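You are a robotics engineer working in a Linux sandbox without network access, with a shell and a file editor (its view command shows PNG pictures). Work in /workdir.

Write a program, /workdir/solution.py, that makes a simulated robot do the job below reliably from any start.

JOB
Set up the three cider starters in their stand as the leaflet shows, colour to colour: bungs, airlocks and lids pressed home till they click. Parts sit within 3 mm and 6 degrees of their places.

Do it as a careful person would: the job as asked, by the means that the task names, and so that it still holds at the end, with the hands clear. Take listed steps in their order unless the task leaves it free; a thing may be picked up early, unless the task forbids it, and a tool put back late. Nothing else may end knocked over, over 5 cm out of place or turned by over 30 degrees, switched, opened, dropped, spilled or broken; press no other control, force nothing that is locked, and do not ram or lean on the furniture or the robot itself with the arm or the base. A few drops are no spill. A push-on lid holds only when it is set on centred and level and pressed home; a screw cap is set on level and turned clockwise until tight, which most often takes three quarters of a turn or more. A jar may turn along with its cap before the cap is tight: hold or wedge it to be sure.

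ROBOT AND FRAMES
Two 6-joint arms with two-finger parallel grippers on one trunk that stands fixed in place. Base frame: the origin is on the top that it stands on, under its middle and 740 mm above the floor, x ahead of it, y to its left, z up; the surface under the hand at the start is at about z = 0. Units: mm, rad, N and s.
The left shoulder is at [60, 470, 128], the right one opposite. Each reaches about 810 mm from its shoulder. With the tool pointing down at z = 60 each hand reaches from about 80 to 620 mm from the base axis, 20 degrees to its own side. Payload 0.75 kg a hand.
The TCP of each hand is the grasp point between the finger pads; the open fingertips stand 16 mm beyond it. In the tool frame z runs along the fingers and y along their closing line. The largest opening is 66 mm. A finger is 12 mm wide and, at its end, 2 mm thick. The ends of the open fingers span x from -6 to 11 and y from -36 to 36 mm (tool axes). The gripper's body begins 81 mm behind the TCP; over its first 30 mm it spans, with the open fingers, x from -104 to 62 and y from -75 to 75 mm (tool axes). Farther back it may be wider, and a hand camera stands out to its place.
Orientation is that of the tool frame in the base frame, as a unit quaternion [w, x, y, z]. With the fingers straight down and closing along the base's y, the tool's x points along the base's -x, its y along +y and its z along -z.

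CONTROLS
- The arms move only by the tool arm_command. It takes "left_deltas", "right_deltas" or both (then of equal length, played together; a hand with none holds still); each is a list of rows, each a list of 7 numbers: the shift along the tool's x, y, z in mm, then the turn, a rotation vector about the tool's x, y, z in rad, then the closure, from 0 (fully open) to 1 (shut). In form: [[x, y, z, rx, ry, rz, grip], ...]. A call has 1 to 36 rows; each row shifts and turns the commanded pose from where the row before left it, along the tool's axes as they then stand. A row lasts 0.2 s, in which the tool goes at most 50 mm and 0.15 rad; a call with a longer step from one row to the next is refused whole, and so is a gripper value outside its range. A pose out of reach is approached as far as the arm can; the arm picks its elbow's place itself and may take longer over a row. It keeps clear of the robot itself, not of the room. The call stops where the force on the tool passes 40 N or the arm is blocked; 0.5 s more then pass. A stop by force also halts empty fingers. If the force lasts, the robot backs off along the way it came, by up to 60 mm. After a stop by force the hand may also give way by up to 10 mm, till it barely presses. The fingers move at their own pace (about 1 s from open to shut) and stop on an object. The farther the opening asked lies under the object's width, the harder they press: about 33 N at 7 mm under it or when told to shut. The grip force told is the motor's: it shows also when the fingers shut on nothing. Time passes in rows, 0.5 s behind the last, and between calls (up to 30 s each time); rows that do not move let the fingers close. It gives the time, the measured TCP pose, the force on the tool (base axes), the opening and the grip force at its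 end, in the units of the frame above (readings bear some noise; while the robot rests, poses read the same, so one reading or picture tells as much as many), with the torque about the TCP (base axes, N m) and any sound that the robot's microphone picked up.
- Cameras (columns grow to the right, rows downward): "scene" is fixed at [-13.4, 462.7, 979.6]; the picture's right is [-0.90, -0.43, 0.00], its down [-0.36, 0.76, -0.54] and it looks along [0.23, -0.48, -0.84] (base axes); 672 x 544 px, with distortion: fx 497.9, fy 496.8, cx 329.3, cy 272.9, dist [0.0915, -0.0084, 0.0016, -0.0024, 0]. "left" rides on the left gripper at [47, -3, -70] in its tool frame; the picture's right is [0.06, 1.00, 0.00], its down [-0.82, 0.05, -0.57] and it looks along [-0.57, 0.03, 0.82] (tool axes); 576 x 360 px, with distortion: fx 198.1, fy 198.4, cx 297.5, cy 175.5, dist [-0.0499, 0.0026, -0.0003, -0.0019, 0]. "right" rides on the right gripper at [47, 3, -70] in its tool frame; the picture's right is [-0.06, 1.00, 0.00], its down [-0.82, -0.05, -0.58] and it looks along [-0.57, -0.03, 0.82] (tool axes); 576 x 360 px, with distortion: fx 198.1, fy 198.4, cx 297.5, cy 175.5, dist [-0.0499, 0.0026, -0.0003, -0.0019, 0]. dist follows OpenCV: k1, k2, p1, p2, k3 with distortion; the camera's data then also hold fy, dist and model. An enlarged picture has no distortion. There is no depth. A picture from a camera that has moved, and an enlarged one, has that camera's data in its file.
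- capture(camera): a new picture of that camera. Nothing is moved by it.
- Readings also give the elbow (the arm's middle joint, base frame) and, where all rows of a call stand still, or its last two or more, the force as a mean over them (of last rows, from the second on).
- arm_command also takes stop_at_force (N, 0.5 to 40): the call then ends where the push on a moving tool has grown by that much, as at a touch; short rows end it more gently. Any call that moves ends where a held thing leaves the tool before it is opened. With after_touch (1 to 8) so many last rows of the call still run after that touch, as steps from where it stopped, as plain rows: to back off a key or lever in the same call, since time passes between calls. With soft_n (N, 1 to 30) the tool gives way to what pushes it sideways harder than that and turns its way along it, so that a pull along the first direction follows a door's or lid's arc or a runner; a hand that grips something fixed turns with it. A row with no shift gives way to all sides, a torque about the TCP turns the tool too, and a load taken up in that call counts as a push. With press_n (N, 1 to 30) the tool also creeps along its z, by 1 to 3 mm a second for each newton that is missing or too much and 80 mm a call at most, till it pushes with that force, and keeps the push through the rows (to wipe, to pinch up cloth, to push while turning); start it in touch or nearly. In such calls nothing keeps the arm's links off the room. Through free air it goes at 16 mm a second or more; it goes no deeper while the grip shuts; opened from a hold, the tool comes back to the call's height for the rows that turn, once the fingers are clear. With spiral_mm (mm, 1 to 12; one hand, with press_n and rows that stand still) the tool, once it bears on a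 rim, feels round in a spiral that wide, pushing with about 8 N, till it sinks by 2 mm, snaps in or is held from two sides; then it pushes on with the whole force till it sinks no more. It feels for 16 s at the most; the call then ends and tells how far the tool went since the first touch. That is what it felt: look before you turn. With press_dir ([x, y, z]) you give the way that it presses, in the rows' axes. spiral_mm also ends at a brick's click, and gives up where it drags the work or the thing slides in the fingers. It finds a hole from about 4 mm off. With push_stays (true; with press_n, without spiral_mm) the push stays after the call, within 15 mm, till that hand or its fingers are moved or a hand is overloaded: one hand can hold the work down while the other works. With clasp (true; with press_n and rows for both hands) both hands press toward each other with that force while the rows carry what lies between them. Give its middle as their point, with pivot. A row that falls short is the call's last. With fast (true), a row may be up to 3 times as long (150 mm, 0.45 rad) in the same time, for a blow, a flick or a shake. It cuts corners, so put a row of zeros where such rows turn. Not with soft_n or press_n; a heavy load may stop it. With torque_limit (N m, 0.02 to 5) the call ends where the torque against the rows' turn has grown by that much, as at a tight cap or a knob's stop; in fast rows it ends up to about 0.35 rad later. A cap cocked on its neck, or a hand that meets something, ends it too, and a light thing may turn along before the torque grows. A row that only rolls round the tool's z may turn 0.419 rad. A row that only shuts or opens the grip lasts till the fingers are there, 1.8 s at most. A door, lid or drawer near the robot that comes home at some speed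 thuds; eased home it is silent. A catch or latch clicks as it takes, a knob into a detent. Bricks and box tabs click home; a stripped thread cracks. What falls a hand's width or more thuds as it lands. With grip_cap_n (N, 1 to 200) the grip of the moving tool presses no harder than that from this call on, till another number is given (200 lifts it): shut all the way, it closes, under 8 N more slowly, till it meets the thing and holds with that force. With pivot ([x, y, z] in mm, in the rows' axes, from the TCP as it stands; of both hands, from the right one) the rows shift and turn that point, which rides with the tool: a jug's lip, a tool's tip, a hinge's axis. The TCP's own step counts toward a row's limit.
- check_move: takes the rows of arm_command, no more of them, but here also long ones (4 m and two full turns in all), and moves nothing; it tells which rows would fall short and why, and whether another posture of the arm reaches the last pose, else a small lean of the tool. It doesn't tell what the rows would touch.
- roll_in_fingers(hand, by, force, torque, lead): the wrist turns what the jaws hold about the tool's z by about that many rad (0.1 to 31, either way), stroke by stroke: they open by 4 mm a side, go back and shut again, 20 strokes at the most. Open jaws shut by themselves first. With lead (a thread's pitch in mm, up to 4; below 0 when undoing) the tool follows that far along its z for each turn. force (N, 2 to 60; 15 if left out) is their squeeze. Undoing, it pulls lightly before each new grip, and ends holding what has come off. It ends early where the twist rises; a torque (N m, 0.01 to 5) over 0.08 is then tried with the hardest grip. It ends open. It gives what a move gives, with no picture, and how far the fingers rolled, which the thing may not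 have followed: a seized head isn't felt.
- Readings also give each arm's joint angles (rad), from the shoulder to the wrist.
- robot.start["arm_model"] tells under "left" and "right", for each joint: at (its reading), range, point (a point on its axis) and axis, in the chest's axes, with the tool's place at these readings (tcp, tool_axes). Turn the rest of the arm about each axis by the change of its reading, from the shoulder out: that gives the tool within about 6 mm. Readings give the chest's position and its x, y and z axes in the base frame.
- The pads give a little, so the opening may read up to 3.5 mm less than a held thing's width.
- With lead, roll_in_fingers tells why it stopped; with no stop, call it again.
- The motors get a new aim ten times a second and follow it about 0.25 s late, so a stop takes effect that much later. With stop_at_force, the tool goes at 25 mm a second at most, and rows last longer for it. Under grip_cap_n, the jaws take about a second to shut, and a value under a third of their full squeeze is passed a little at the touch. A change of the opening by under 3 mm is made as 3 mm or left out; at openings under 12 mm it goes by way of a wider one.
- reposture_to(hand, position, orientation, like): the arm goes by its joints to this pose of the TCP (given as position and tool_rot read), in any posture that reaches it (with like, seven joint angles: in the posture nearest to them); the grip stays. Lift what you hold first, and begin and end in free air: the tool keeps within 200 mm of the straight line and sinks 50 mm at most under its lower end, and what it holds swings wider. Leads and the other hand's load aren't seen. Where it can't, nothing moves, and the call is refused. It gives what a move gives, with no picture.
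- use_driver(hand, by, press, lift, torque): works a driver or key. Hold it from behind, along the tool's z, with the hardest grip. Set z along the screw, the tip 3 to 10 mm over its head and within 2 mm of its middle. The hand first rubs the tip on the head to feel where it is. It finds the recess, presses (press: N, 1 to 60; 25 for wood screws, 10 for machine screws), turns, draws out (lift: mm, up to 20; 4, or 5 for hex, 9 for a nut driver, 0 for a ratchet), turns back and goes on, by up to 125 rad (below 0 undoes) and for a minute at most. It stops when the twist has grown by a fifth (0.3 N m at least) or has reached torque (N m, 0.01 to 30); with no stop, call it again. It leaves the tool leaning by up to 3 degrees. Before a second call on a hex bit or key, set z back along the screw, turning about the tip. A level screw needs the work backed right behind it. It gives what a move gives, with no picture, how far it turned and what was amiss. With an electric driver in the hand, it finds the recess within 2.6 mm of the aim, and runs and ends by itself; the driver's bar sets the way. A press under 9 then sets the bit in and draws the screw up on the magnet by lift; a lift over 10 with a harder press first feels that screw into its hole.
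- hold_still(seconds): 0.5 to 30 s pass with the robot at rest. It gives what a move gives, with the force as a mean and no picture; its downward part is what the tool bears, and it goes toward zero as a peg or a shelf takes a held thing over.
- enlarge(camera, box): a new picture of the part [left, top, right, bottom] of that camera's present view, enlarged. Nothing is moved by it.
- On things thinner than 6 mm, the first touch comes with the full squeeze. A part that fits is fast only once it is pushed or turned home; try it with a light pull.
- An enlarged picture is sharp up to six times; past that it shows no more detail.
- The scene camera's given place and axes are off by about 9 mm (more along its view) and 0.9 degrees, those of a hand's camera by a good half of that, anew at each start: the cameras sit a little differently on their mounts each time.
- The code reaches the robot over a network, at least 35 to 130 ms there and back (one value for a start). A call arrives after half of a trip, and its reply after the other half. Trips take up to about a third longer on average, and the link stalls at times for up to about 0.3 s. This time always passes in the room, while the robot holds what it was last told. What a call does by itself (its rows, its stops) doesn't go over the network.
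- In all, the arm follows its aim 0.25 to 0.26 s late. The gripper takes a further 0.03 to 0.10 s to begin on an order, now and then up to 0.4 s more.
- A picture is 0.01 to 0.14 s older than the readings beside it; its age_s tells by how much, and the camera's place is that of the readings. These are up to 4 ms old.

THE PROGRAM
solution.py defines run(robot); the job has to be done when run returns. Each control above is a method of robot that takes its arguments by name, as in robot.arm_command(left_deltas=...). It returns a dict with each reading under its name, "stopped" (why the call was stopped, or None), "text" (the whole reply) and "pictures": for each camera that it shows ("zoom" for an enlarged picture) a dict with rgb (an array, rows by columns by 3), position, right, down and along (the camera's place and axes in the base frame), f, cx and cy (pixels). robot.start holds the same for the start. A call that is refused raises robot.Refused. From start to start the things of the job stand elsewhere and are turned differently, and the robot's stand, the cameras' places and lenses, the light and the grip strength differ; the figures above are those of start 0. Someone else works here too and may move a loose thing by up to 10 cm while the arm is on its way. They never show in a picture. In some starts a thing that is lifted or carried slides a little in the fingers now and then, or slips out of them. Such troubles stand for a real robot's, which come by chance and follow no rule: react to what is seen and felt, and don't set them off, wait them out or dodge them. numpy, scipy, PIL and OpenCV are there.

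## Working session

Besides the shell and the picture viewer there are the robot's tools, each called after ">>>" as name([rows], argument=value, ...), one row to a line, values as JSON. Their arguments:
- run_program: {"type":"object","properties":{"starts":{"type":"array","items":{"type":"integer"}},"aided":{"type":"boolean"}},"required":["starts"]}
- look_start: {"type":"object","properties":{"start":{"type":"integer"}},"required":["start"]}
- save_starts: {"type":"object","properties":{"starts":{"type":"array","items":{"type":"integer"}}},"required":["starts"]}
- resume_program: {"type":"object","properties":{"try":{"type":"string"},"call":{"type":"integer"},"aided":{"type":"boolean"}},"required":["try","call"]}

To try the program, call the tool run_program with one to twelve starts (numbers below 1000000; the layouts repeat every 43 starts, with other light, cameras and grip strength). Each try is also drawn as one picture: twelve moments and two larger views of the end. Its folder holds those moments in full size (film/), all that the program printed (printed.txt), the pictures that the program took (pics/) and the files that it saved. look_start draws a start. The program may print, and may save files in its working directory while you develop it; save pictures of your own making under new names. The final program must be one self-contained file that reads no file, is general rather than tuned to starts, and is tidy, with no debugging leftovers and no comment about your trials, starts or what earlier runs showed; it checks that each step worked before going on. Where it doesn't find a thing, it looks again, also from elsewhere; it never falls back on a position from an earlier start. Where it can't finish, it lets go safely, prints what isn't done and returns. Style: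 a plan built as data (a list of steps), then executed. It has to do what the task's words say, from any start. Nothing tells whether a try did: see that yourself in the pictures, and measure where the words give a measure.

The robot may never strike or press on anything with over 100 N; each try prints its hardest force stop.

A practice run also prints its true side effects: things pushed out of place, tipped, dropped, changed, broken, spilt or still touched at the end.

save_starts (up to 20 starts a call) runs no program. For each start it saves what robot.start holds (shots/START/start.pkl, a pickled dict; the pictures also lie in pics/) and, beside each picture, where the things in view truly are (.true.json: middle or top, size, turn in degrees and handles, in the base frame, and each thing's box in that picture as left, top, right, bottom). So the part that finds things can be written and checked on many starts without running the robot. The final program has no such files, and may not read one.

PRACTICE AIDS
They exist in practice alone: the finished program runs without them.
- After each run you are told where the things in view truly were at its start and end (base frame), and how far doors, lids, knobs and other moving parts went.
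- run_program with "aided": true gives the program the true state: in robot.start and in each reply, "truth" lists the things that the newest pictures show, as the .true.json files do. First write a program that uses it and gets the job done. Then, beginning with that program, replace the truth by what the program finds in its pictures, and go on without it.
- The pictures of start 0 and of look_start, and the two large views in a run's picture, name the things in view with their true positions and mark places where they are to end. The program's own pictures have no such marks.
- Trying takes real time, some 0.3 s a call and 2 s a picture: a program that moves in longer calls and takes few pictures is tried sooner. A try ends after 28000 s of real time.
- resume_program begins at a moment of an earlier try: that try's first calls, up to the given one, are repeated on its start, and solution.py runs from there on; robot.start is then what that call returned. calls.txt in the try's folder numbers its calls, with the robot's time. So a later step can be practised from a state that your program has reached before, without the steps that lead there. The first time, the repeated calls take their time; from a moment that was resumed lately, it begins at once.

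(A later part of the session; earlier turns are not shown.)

View /tmp/m.png

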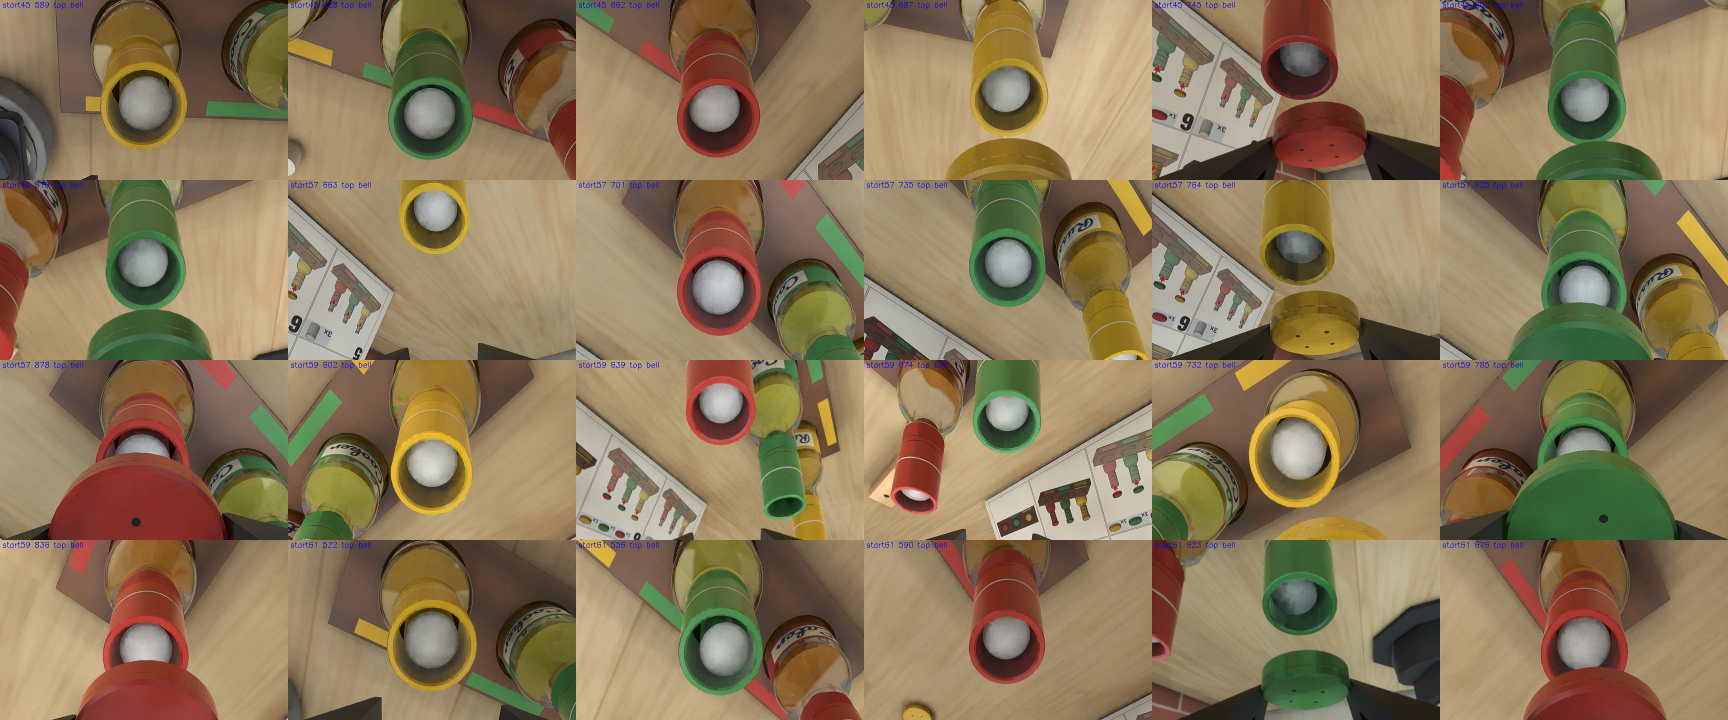

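View /workdir/runs/028_start29/film.png

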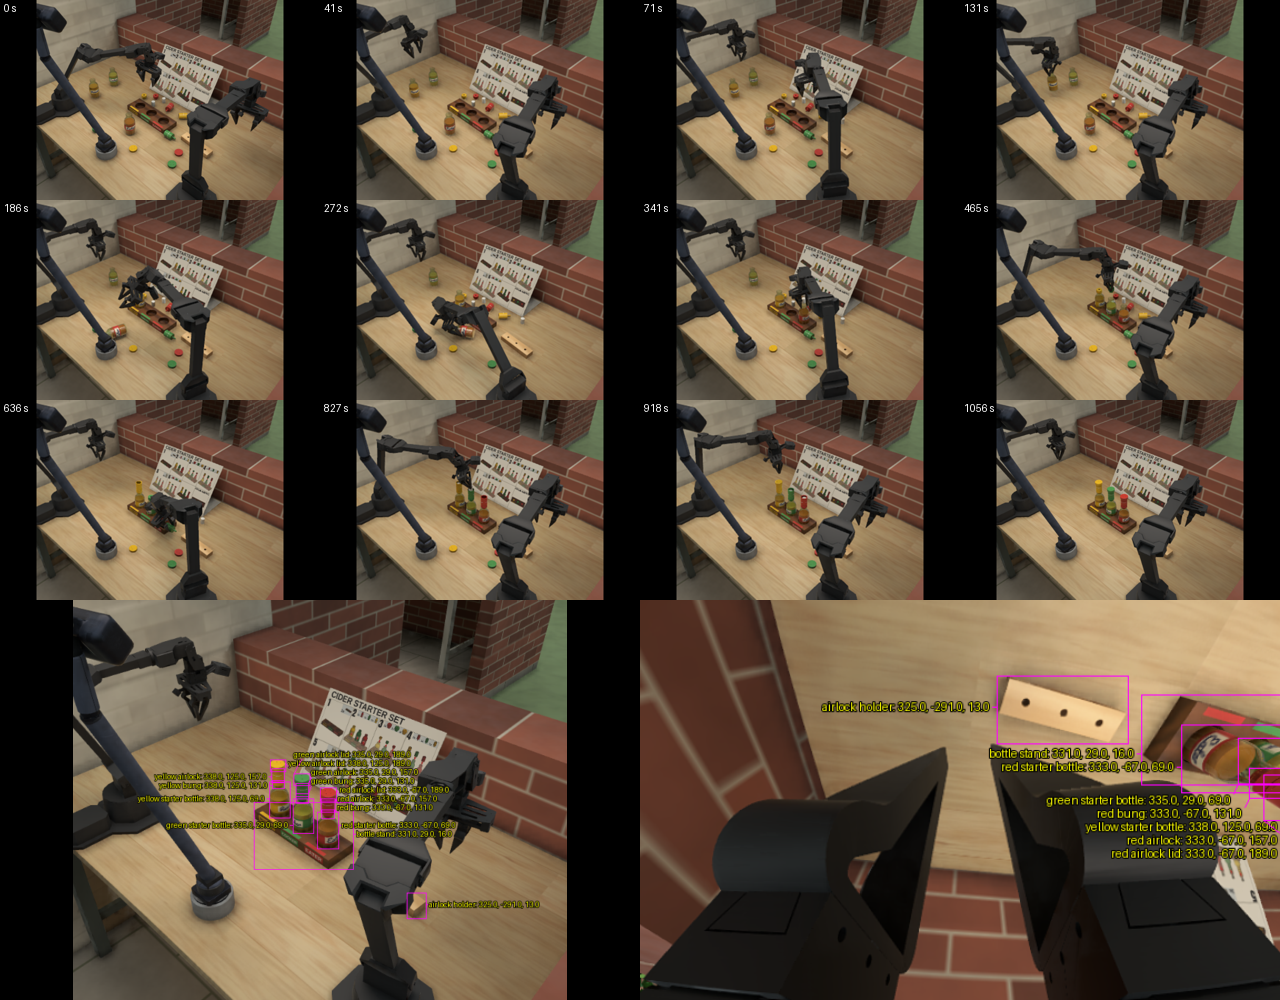

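```bash
cd /workdir && ls runs | tail -30
```

```text
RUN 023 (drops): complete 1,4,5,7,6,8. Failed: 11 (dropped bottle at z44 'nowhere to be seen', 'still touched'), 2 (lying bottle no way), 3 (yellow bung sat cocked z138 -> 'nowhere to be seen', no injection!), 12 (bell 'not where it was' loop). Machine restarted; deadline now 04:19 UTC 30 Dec
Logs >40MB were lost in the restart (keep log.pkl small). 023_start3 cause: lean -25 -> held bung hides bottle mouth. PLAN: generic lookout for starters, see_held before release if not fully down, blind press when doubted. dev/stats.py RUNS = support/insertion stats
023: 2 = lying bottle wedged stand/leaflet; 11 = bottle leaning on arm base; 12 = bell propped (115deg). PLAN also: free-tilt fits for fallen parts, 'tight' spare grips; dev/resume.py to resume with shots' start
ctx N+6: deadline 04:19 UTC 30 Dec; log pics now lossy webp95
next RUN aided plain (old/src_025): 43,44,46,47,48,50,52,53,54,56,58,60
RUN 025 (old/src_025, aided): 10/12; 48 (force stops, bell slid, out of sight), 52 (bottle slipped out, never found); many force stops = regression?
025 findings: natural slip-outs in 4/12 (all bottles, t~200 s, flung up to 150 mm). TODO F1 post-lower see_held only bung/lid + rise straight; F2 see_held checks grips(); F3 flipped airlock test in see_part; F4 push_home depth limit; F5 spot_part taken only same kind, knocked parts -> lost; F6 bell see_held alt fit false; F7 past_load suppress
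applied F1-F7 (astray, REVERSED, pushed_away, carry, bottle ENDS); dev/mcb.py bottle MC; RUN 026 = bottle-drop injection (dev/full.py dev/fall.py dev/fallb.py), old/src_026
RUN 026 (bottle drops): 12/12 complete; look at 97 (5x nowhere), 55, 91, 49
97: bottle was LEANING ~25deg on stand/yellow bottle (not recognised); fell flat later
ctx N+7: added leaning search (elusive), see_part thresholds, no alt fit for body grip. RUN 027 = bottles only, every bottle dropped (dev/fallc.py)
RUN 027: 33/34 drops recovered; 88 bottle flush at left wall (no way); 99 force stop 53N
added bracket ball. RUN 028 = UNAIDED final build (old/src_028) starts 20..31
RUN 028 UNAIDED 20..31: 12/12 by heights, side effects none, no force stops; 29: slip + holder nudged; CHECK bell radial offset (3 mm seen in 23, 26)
026_start59
026_start61
026_start62
026_start89
026_start91
026_start97
027_start86
027_start87
027_start88
027_start90
027_start92
027_start93
027_start94
027_start95
027_start96
027_start97
027_start98
027_start99
028_start20
028_start21
028_start22
028_start23
028_start24
028_start25
028_start26
028_start27
028_start28
028_start29
028_start30
028_start31
```

```bash
cd /workdir && wc -l src/*.py && cat src/10_base.py
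```

```text
   139 src/10_base.py
   507 src/20_vision.py
    65 src/30_kin.py
   240 src/40_arm.py
    74 src/50_calib.py
    67 src/60_room.py
   356 src/70_world.py
   264 src/80_plan.py
   418 src/90_job.py
  2130 total
"""Sets up the three cider starters in their stand, in the leaflet's order.

The hand cameras find the things by their colour and outline.  The same
sightings calibrate both arms.  Each step of PLAN fetches one part, by way of
the table if one arm cannot do it alone, fits it and checks that it is home.
Units are mm, rad and N, in the base frame unless said otherwise.
"""
from contextlib import contextmanager, suppress
from dataclasses import dataclass, replace
from functools import cache
from itertools import permutations, product

import cv2
import numpy as np
from scipy.sparse.csgraph import dijkstra
from scipy.spatial.transform import Rotation

COLOURS = ("yellow", "green", "red")
KINDS = ("bottle", "bung", "airlock", "bell", "lid")
HANDS = ("left", "right")
X, Y, Z = np.eye(3)
DOWN = np.diag([-1.0, 1.0, -1.0])


@dataclass
class Fitting:
    """How a kind of part goes into a starter."""
    height: float      # of its middle above the table, once it is home
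    entry: float       # this far above its place it first meets what takes it
    let_go: float      # this far above its place it is let go
    ease: float = 2    # how hard it is pushed on its way in
    push: float = 0    # and how hard, at the most, before it is let go


FITTINGS = {
    "bottle": Fitting(height=69, entry=24, let_go=-3),
    "bung": Fitting(height=131, entry=12, let_go=1),
    "airlock": Fitting(height=157, entry=20, let_go=1, push=14),
    "bell": Fitting(height=165, entry=42, let_go=29, ease=0),
    "lid": Fitting(height=189, entry=6.5, let_go=1),
}
PLAN = [
    ("survey",),
    ("make_room",),
    ("fit_all", "bottle"),
    ("fit_all", "bung"),
    ("fit_all", "airlock"),
    ("fit_all", "bell"),
    ("fit_all", "lid"),
]


class Trouble(Exception):
    """A move or a check did not turn out as planned."""


# ---------------------------------------------------------------- geometry

def rot(vector):
    vector = np.asarray(vector, float)
    return Rotation.from_rotvec(vector.reshape(-1, 3)).as_matrix().reshape(vector.shape[:-1] + (3, 3))


def rotvec(matrix):
    return Rotation.from_matrix(matrix).as_rotvec()


def norm(v):
    return np.linalg.norm(v, axis=-1)


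def unit(v):
    return v / np.maximum(norm(v), 1e-12)[..., None]


def ramp(value, low, high):
    return np.clip((value - low) / (high - low), 0, 1)


def swing(a, b):
    """The shortest turn, as a rotation vector, from direction a to direction b."""
    cross = np.cross(a, b)
    return unit(cross) * np.arctan2(norm(cross), a @ b)


def heading(yaw):
    return np.array([np.cos(yaw), np.sin(yaw), 0.0])


def span(low, high, step=4):
    return np.arange(low, high + 0.1, step)


def grid(*axes):
    return np.stack(np.meshgrid(*axes, indexing="ij"), -1).reshape(-1, len(axes)).astype(float)


def frame(position=(0, 0, 0), rotation=np.eye(3)):
    """Poses as 4 x 4 matrices."""
    position, rotation = np.asarray(position, float), np.asarray(rotation, float)
    pose = np.zeros(np.broadcast_shapes(position.shape[:-1], rotation.shape[:-2]) + (4, 4))
    pose[..., :3, :3], pose[..., :3, 3], pose[..., 3, 3] = rotation, position, 1
    return pose


def inverse(pose):
    return np.linalg.inv(pose)


def place(pose, points):
    return points @ np.swapaxes(pose[..., :3, :3], -1, -2) + pose[..., None, :3, 3]


def origin(pose):
    return pose[..., :3, 3]


def axis(pose):
    return pose[..., :3, 2]


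def tilt(pose):
    return np.arccos(np.clip(pose[..., 2, 2], -1, 1))


def nudge(pose, shift=(0, 0, 0), turn=(0, 0, 0)):
    """The pose shifted, and turned about its own origin, along the outer axes."""
    return frame(origin(pose) + shift, rot(turn) @ pose[..., :3, :3])


def gap(a, b):
    """The shift and the turn that lead from pose a to pose b."""
    return np.r_[origin(b) - origin(a), rotvec(b[:3, :3] @ a[:3, :3].T)]


def hand_pose(yaw, lean=0.0):
    """Fingers down, or leaning towards the heading yaw; the camera is on the near side."""
    return rot(np.multiply.outer(yaw, Z)) @ rot(np.multiply.outer(lean, -Y)) @ DOWN
```

```bash
cd /workdir && cat src/90_job.py
```

```text
# --------------------------------------------------------------------- job

class Job:
    """The skills that carry out the steps."""

    # How well a pose is known before a look (shift, turn).
    ON_TABLE = np.r_[4, 4, 0.5, 0.005, 0.005, 0.1]
    PROPPED = np.r_[8, 8, 12, 0.3, 0.3, 0.3]
    IN_SOCKET = np.r_[3, 3, 0.6, 0.002, 0.002, 0.002]
    IN_HAND = np.r_[1, 0.7, 1, 0.015, 0.03, 0.015]
    SLID = np.r_[4, 1, 4, 0.03, 0.15, 0.03]
    # Where a part that does not go in is tried next, from its place.
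    PECKS = [0 * X, 0 * X] + [heading(k * 2 * np.pi / 3) for k in range(3)]
    # The size at which parts show between the fingers.
    HELD_SCALES = {"bottle": 1, "bung": [1, 0.945, 1], "airlock": 0.99, "bell": 0.99, "lid": 0.99}
    # Parts that look much the same the other way round.
    REVERSED = {"airlock": frame(20 * Z, DOWN), "bell": frame(0 * Z, DOWN), "lid": frame(0 * Z, DOWN)}
    TRIES = 6
    PRESS_TRIES = 3

    def __init__(self, robot):
        self.world = World(robot)
        self.heading_for = None, None

    # Moving about

    def travel(self, arm, goal):
        self.heading_for = arm, goal
        self.park(self.world.other(arm))
        arm.carry(route(self.world, arm, goal))

    def park(self, arm):
        goal = self.world.station(arm, *World.PARK)
        if abs(arm.q - goal).max() > 0.1:
            arm.follow(route(self.world, arm, goal))

    def let_go(self, arm, opening):
        """Opens the fingers and lifts them clear.  Fingers that open against something are first drawn out of it."""
        arm.relax()
        arm.set_opening(opening)
        for _ in range(2):
            if arm.opening < opening - 2.5:
                arm.set_opening(arm.opening - 3, 10)
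                arm.go([nudge(arm.pose, 8 * Z)])
                arm.set_opening(opening)
        arm.held = None
        arm.rise()

    # Looking

    def see_table(self, arm):
        """Checks that the small parts around the hand are where they were."""
        moved = self.world.notice_moves(self.hide_tall(arm, arm.look()))
        if moved:
            raise Trouble("the %s has been moved" % moved[0])

    def hide_tall(self, arm, view, but=None):
        """Masks the held part in a view, and all starters but one."""
        for thing in self.world.parts:
            if thing.starter not in (None, but) or thing is arm.held:
                view.block(bodies(thing.kind), thing.pose if thing.starter else arm.pose @ arm.in_hand)
        return view

    @contextmanager
    def past_load(self, arm, points, enough, stride, starter=None):
        """Meanwhile holds the hand a little aside, if its load hides too many of the points."""
        path = [arm.q]
        if arm.held:
            path.extend(lookout(self.world, arm, self.hide_tall(arm, arm.look(), starter), points, enough, stride))
        arm.carry(path[1:])
        yield
        arm.carry(path[-2::-1])

    def fit_part(self, view, thing, guess, reach):
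        """Fits a loose part.  One that fell may also lean on something, or lie on top of it."""
        edges = close_up(thing.kind, guess)
        start = best_shift([view], edges, thing.colour, guess, shifts_within(reach, 1), 3)
        fit = level = fit_shape([view], edges, thing.colour, guess, self.ON_TABLE, (8, 5, 3, 2), start)
        for turn in (0, -0.3, 0.3, -0.6, 0.6) if thing.fell and level.support < 0.85 else ():
            guess = propped(thing.kind, level.pose, turn, origin(view.pose))
            other = fit_shape([view], edges, thing.colour, guess, self.PROPPED, (12, 8, 5, 3, 2))
            if other.support > max(fit.support, level.support + 0.15) and -4 < underside(thing.kind, other.pose) < 36:
                fit = other
        return fit

    def see_part(self, arm, thing, reach):
        """Measures a loose part that should lie within reach of its known place."""
        view = arm.zoom(place(thing.pose, surface(thing.kind)))
        fit = self.fit_part(view, thing, thing.pose, reach)
        if thing.kind in self.REVERSED and (thing.fell or fit.support < 0.8):
            other = self.fit_part(view, thing, thing.pose @ self.REVERSED[thing.kind], reach)
            if other.support > 0.7 and other.merit > 1.2 * fit.merit:
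                thing.pose = other.pose
                raise Trouble("the %s is the other way round" % thing)
        if fit.support < {"bottle": 0.42, "lid": 0.5}.get(thing.kind, 0.65) or fit.in_sight < 0.4:
            thing.lost = True
            raise Trouble("the %s is not where it was" % thing)
        thing.pose = fit.pose

    def see_held(self, arm):
        """Measures how the part sits in the hand.  Gives how far it has slid, in mm."""
        thing, before = arm.held, arm.in_hand
        if not arm.grips():
            raise Trouble("the %s has slipped out of the fingers" % thing)
        edges = [edge.moved(scale=self.HELD_SCALES[thing.kind]) for edge in close_up(thing.kind, thing.pose)]
        sure = 0.6 if thing.kind == "bottle" else 0.8
        view = arm.zoom(place(arm.pose @ before, surface(thing.kind)))
        view.pose = arm.camera_in_hand()
        start = best_shift([view], edges, thing.colour, before, grid(span(-3, 3, 0.5), span(-2, 2, 0.5), [0]), 3)
        fit = fit_shape([view], edges, thing.colour, before, self.IN_HAND, (8, 5, 3, 2), start)
        needed = max(fit.support + 0.2, sure - 0.02)
        by_body = arm.grip.width > 50    # then too little of a bottle shows to tell a large slide
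        for turn in span(-0.9, 0.9, 0.15) if fit.support < sure and not by_body else ():
            guess = nudge(before, turn=turn * Y)
            guess = best_shift([view], edges, thing.colour, guess, grid(span(-14, 14, 1), [0], span(-14, 14, 2)), 3)
            other = fit_shape([view], edges, thing.colour, guess, self.SLID, (8, 5, 3, 2))
            if other.support > max(fit.support, needed) and other.in_sight > 0.4:
                fit = other
        if fit.support > sure - 0.15:
            arm.hold(thing, fit.pose)
        arm.astray = fit.support <= sure - 0.15 or norm(axis(arm.in_hand) - arm.grip.hands[0, 2, :3]) > 0.35
        thing.fell |= arm.astray
        return max(norm(origin(arm.in_hand) - origin(before)), 40 * norm(axis(arm.in_hand) - axis(before)))

    def see_stand(self, arm):
        world, edges = self.world, CLOSE_UPS["stand"]
        contour = np.vstack([points for _, points, *_ in arm.wide.contour(edges, None, world.stand.pose)])
        with self.past_load(arm, place(world.stand.pose, contour), 0.14, 30):
            view = self.hide_tall(arm, arm.look())
        start = best_shift([view], edges, None, world.stand.pose, shifts_within(6, 1))
        fit = fit_shape([view], edges, None, world.stand.pose, [4, 4, 0.5, 0.002, 0.002, 0.03], (4, 3, 2), start)
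        if fit.in_sight < 0.1:
            raise Trouble("the stand is out of sight")
        if fit.support < 0.4:
            world.stand.lost = True
            raise Trouble("the stand is not where it was")
        world.move_stand(fit.pose)

    def see_starter(self, arm, colour):
        """Measures where a starter's top is, and checks that its topmost part is there."""
        world = self.world
        top = world.starter(colour)[-1]
        foot, edges = frame(world.feet[colour]), STARTERS[top.kind]
        points = place(foot, np.vstack([edge.points for edge in edges]))
        with self.past_load(arm, place(foot, rings((14, points[:, 2].max()))), 0.25, 12, colour):
            view = arm.zoom(points, lenient=False)
            if arm.held:
                view.block(bodies(arm.held.kind), arm.pose @ arm.in_hand)
        start = best_shift([view], edges, colour, foot, shifts_within(7, 0.7), 3)
        fit = fit_shape([view], edges, colour, frame(origin(foot) * [1, 1, 0]), self.IN_SOCKET, (8, 5, 3, 2), start)
        checks_bell = top.kind in ("bell", "lid") and not top.home
        white = bell_showing(view, fit.pose) if checks_bell else 0
        if fit.in_sight < 0.15 or white is None:
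            raise Trouble("the %s is out of sight" % top)
        if fit.support < 0.45 or checks_bell and (white > 0.4) != (top.kind == "bell"):
            if top.doubted and not top.home:
                top.starter, top.clicked, top.lost, top.fell = None, False, True, True
                top.pose = resting(top.kind, top.pose)
            else:
                world.stand.lost = fit.support < 0.45
            top.doubted = not top.doubted
            raise Trouble("the %s does not sit as it should" % top)
        top.doubted = False
        world.move_starter(colour, origin(fit.pose))

    def spot_part(self, arm, view, thing):
        """Looks closely at whatever in a view could be a lost part, resting in any way."""
        for leaning, pixel in product((False, True)[:1 + thing.elusive], self.world.suspects(view, thing)):
            guesses = likely_rests(view, thing.kind, thing.colour, pixel, leaning)
            close = arm.zoom(np.vstack([place(guess, surface(thing.kind)) for guess in guesses]))
            fit = max((self.fit_part(close, thing, guess, 3) for guess in guesses), key=lambda fit: fit.merit)
            sure = fit.support > 0.8
            if thing.kind == "bottle":
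                band = banded(close, fit.pose, thing.colour)
                alone = sum(t.lost and t.kind == "bottle" for t in self.world.parts) == 1
                sure = fit.support > 0.55 and (alone if band is None else band)
            if sure and fit.in_sight > 0.6 and not self.world.taken(thing.kind, fit.pose):
                thing.found(fit.pose)
                thing.fell |= abs(np.degrees(tilt(fit.pose)) - RESTS[thing.kind][0][0]) > 8
                return

    def search(self, thing):
        """Looks for a lost thing from one place after another."""
        world, views = self.world, []
        for arm, q in world.lookouts(thing):
            with suppress(Trouble):
                self.travel(arm, q)
                views.append(arm.look())
                if thing in world.fixtures:
                    world.find_fixture(views, thing)
                else:
                    self.spot_part(arm, views[-1], thing)
            if not thing.lost:
                break
        else:
            thing.fell = thing.elusive = True
            raise Trouble("the %s is nowhere to be seen" % thing)
        for other in world.pushed_away(thing) if thing.fell else ():
            other.lost = other.fell = True
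            with suppress(Trouble):
                self.search(other)

    # Handling

    def pick(self, thing, colour, direct):
        way = plan_pick(self.world, thing, self.world.goal(thing.kind, colour), direct)
        arm = way.arm
        arm.grip = way.grip
        arm.set_opening(way.grip.opening)
        self.travel(arm, way.above)
        self.see_table(arm)
        self.see_part(arm, thing, 8)
        arm.descend(thing.pose @ way.hand, (28,))
        arm.wait()
        self.see_part(arm, thing, 3)
        arm.descend(thing.pose @ way.hand, (10, 0))
        arm.set_opening(0, way.grip.squeeze)
        arm.wait()
        if not arm.grips():
            raise Trouble("the fingers missed the %s" % thing)
        planned = inverse(way.hand)
        arm.hold(thing, nudge(planned, gap(planned, inverse(arm.pose) @ thing.pose)[:3] * [1, 0, 1]))
        arm.rise()
        self.see_held(arm)

    def put(self, arm, colour, direct):
        """Takes the held part into its starter, or to the table on its way there (no colour: just sets it down)."""
        thing, goal = arm.held, self.world.goal(arm.held.kind, colour) if colour else None
        way = plan_put(self.world, arm, goal, direct and not arm.astray)
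        self.travel(arm, way.above)
        if way.pose is goal:
            arm.look()
        else:
            self.see_table(arm)
        if self.see_held(arm) > 4 or arm.astray and way.pose is goal:
            raise Trouble("the %s slid in the fingers" % thing)
        if way.pose is goal:
            self.insert(arm, colour)
        else:
            arm.descend(arm.aim(way.pose), (25, 12, 6))
            arm.lower(arm.aim(way.pose), -4, 1.0)
            thing.found(resting(thing.kind, arm.pose @ arm.in_hand))
            self.let_go(arm, arm.grip.opening)

    def insert(self, arm, colour):
        world, thing, fitting = self.world, arm.held, FITTINGS[arm.held.kind]
        leaning = tilt(arm.in_hand) < np.radians(148)
        sight = fitting.entry + 7 if leaning else fitting.let_go + HOVER
        for again, peck in enumerate(self.PECKS):
            if leaning or again:
                arm.descend(arm.aim(world.seat(thing.kind, colour)), (sight + 10, sight))
                arm.wait()
            if thing.kind == "bottle":
                self.see_stand(arm)
            else:
                self.see_starter(arm, colour)
            hand = nudge(arm.aim(world.seat(thing.kind, colour)), peck)
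            arm.descend(hand, [fitting.entry + h for h in (20, 9, 3) if fitting.entry + h < sight - 3])
            arm.lower(hand, fitting.let_go, fitting.ease)
            if thing.kind in ("bung", "lid"):
                self.see_held(arm)
            pose = inverse(world.seat(thing.kind, colour)) @ arm.pose @ arm.in_hand
            if pose[2, 3] < (fitting.entry + fitting.let_go) / 2 and tilt(pose) < 0.17:
                break
            arm.relax()
            arm.glide(nudge(hand, (fitting.entry + 15) * Z), 0.4)
            arm.wait()
            self.see_held(arm)
            if arm.astray:
                raise Trouble("the %s turned in the fingers" % thing)
        else:
            raise Trouble("the %s does not go in" % thing)
        thing.starter, thing.pose, thing.presses = colour, world.seat(thing.kind, colour), 0
        if fitting.push:
            arm.push_home(hand, fitting.push)
        self.let_go(arm, arm.grip.width + 6 if thing.kind == "bell" else arm.grip.opening)
        if not self.needs_press(thing):
            self.see_starter(arm, colour)
            thing.home = True

    def needs_press(self, thing):
        thing.clicked |= any(arm.clicked for arm in self.world.arms)
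        return thing.kind in PRESSES and not thing.clicked and thing.presses < self.PRESS_TRIES

    def finish(self, thing):
        """Checks a part that sits in its starter, and presses it home if it needs that."""
        way = plan_press(self.world, thing)
        arm = way.arm
        arm.grip = way.grip
        arm.set_opening(way.grip.opening)
        self.travel(arm, way.above)
        if not (thing.doubted and self.needs_press(thing)):
            self.see_starter(arm, thing.starter)
        if self.needs_press(thing):
            hand = thing.pose @ way.hand
            arm.descend(hand, (22, 10, 1 if way.grip.squeeze else 7))
            if way.grip.squeeze:
                arm.set_opening(0, way.grip.squeeze)
            arm.push_home(hand, np.inf)
            thing.presses += 1
            self.let_go(arm, way.grip.opening)
            self.see_starter(arm, thing.starter)
            if self.needs_press(thing):
                raise Trouble("the %s does not click" % thing)
        thing.home = True

    # Getting over mishaps

    def recover(self, arm):
        """Finds out what a hand still holds, and takes it up into the clear."""
        arm.wait()
        if arm.held and (arm.held.starter or not arm.grips()):
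            self.world.drop(arm)
        if not arm.held and arm.closure == 1:
            self.let_go(arm, arm.grip.opening)
        elif self.world.travel_room(arm, arm.q[None])[0] < 15:
            arm.rise()

    def attempt(self, skill, *arguments):
        try:
            skill(*arguments)
        except (Trouble, ValueError, LookupError, TypeError, cv2.error) as trouble:
            print("Trouble:", trouble)
            self.world.mishaps.append(self.heading_for)
            for arm in self.world.arms:
                with suppress(Trouble):
                    self.recover(arm)

    def advance(self, thing, colour, direct):
        """Does the next thing that brings a part nearer to its place, whatever state it is in."""
        world = self.world
        holder = next((arm for arm in world.arms if arm.held), None)
        if holder:
            self.put(holder, None if world.stand.lost else colour, direct and not world.stand.lost)
        elif world.stand.lost or thing.lost:
            self.search(world.stand if world.stand.lost else thing)
        elif thing.starter:
            self.finish(thing)
        else:
            self.pick(thing, colour, direct)

    def work(self, thing, done, colour=None, direct=False):
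        """Works on one thing until it is done or has failed too often, and ends with empty hands."""
        world = self.world
        world.mishaps = []
        for arm in world.arms:
            arm.clicked = False
        for _ in range(5 * self.TRIES):
            if len(world.mishaps) >= self.TRIES or not any(arm.held for arm in world.arms) and done():
                break
            self.attempt(self.advance, thing, colour, direct)
        for arm in world.arms:
            for skill in [self.set_down] * self.TRIES + [self.let_down] * 2:
                if arm.held:
                    self.attempt(skill, arm)

    def set_down(self, arm):
        self.put(arm, None, False)

    def let_down(self, arm):
        """Lowers the held part onto whatever is below it."""
        floor = nudge(arm.pose, -arm.pose[2, 3] * Z)
        for _ in range(4):
            arm.lower(floor, 0, 1.0)
        self.world.drop(arm)
        self.let_go(arm, arm.grip.opening)

    # The steps of the plan; each tells whether the next may follow

    def survey(self):
        """Calibrates the arms and finds everything."""
        world = self.world
        self.attempt(world.first_survey)
        self.work(world.stand, lambda: not world.stand.lost)
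        for thing in world.fixtures + world.parts:
            if thing.lost and not world.stand.lost:
                self.attempt(self.search, thing)
        return not world.stand.lost

    def make_room(self):
        """Moves those small parts to the free table that the starters would hem in."""
        for thing, colour in zip(self.world.parts, COLOURS * len(KINDS)):
            if thing.kind != "bottle" and not thing.lost:
                self.work(thing, lambda: not thing.lost and not hemmed_in(self.world, thing), colour)
        return True

    def part_for(self, kind, colour):
        seat = self.world.seat(kind, colour)
        fitting = [t for t in self.world.parts
                   if t.kind == kind and t.colour in (colour, "white") and t.starter in (colour, None)]
        return min(fitting, key=lambda t: (not t.starter, np.inf if t.lost else apart(t.pose, seat)))

    def fit_all(self, kind):
        """Brings the three parts of a kind home; one that fails is tried again after the others."""
        for colour in plan_order(self.world, kind) * 3:
            thing = self.part_for(kind, colour)
            self.work(thing, lambda: thing.home, colour, True)
        return all(thing.home for thing in self.world.parts if thing.kind == kind)

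    def withdraw(self):
        for arm in self.world.arms * 3:
            self.attempt(self.park, arm)

    def report(self):
        undone = ["%s (%s)" % (t, "no click heard" if t.home else "not fitted") for t in self.world.parts
                  if not t.home or t.kind in PRESSES and not t.clicked]
        print("Not done: " + ", ".join(undone) if undone else "All three starters are set up.")


def run(robot):
    job = Job(robot)
    for step, *details in PLAN:
        if not getattr(job, step)(*details):
            break
    job.withdraw()
    job.report()
```

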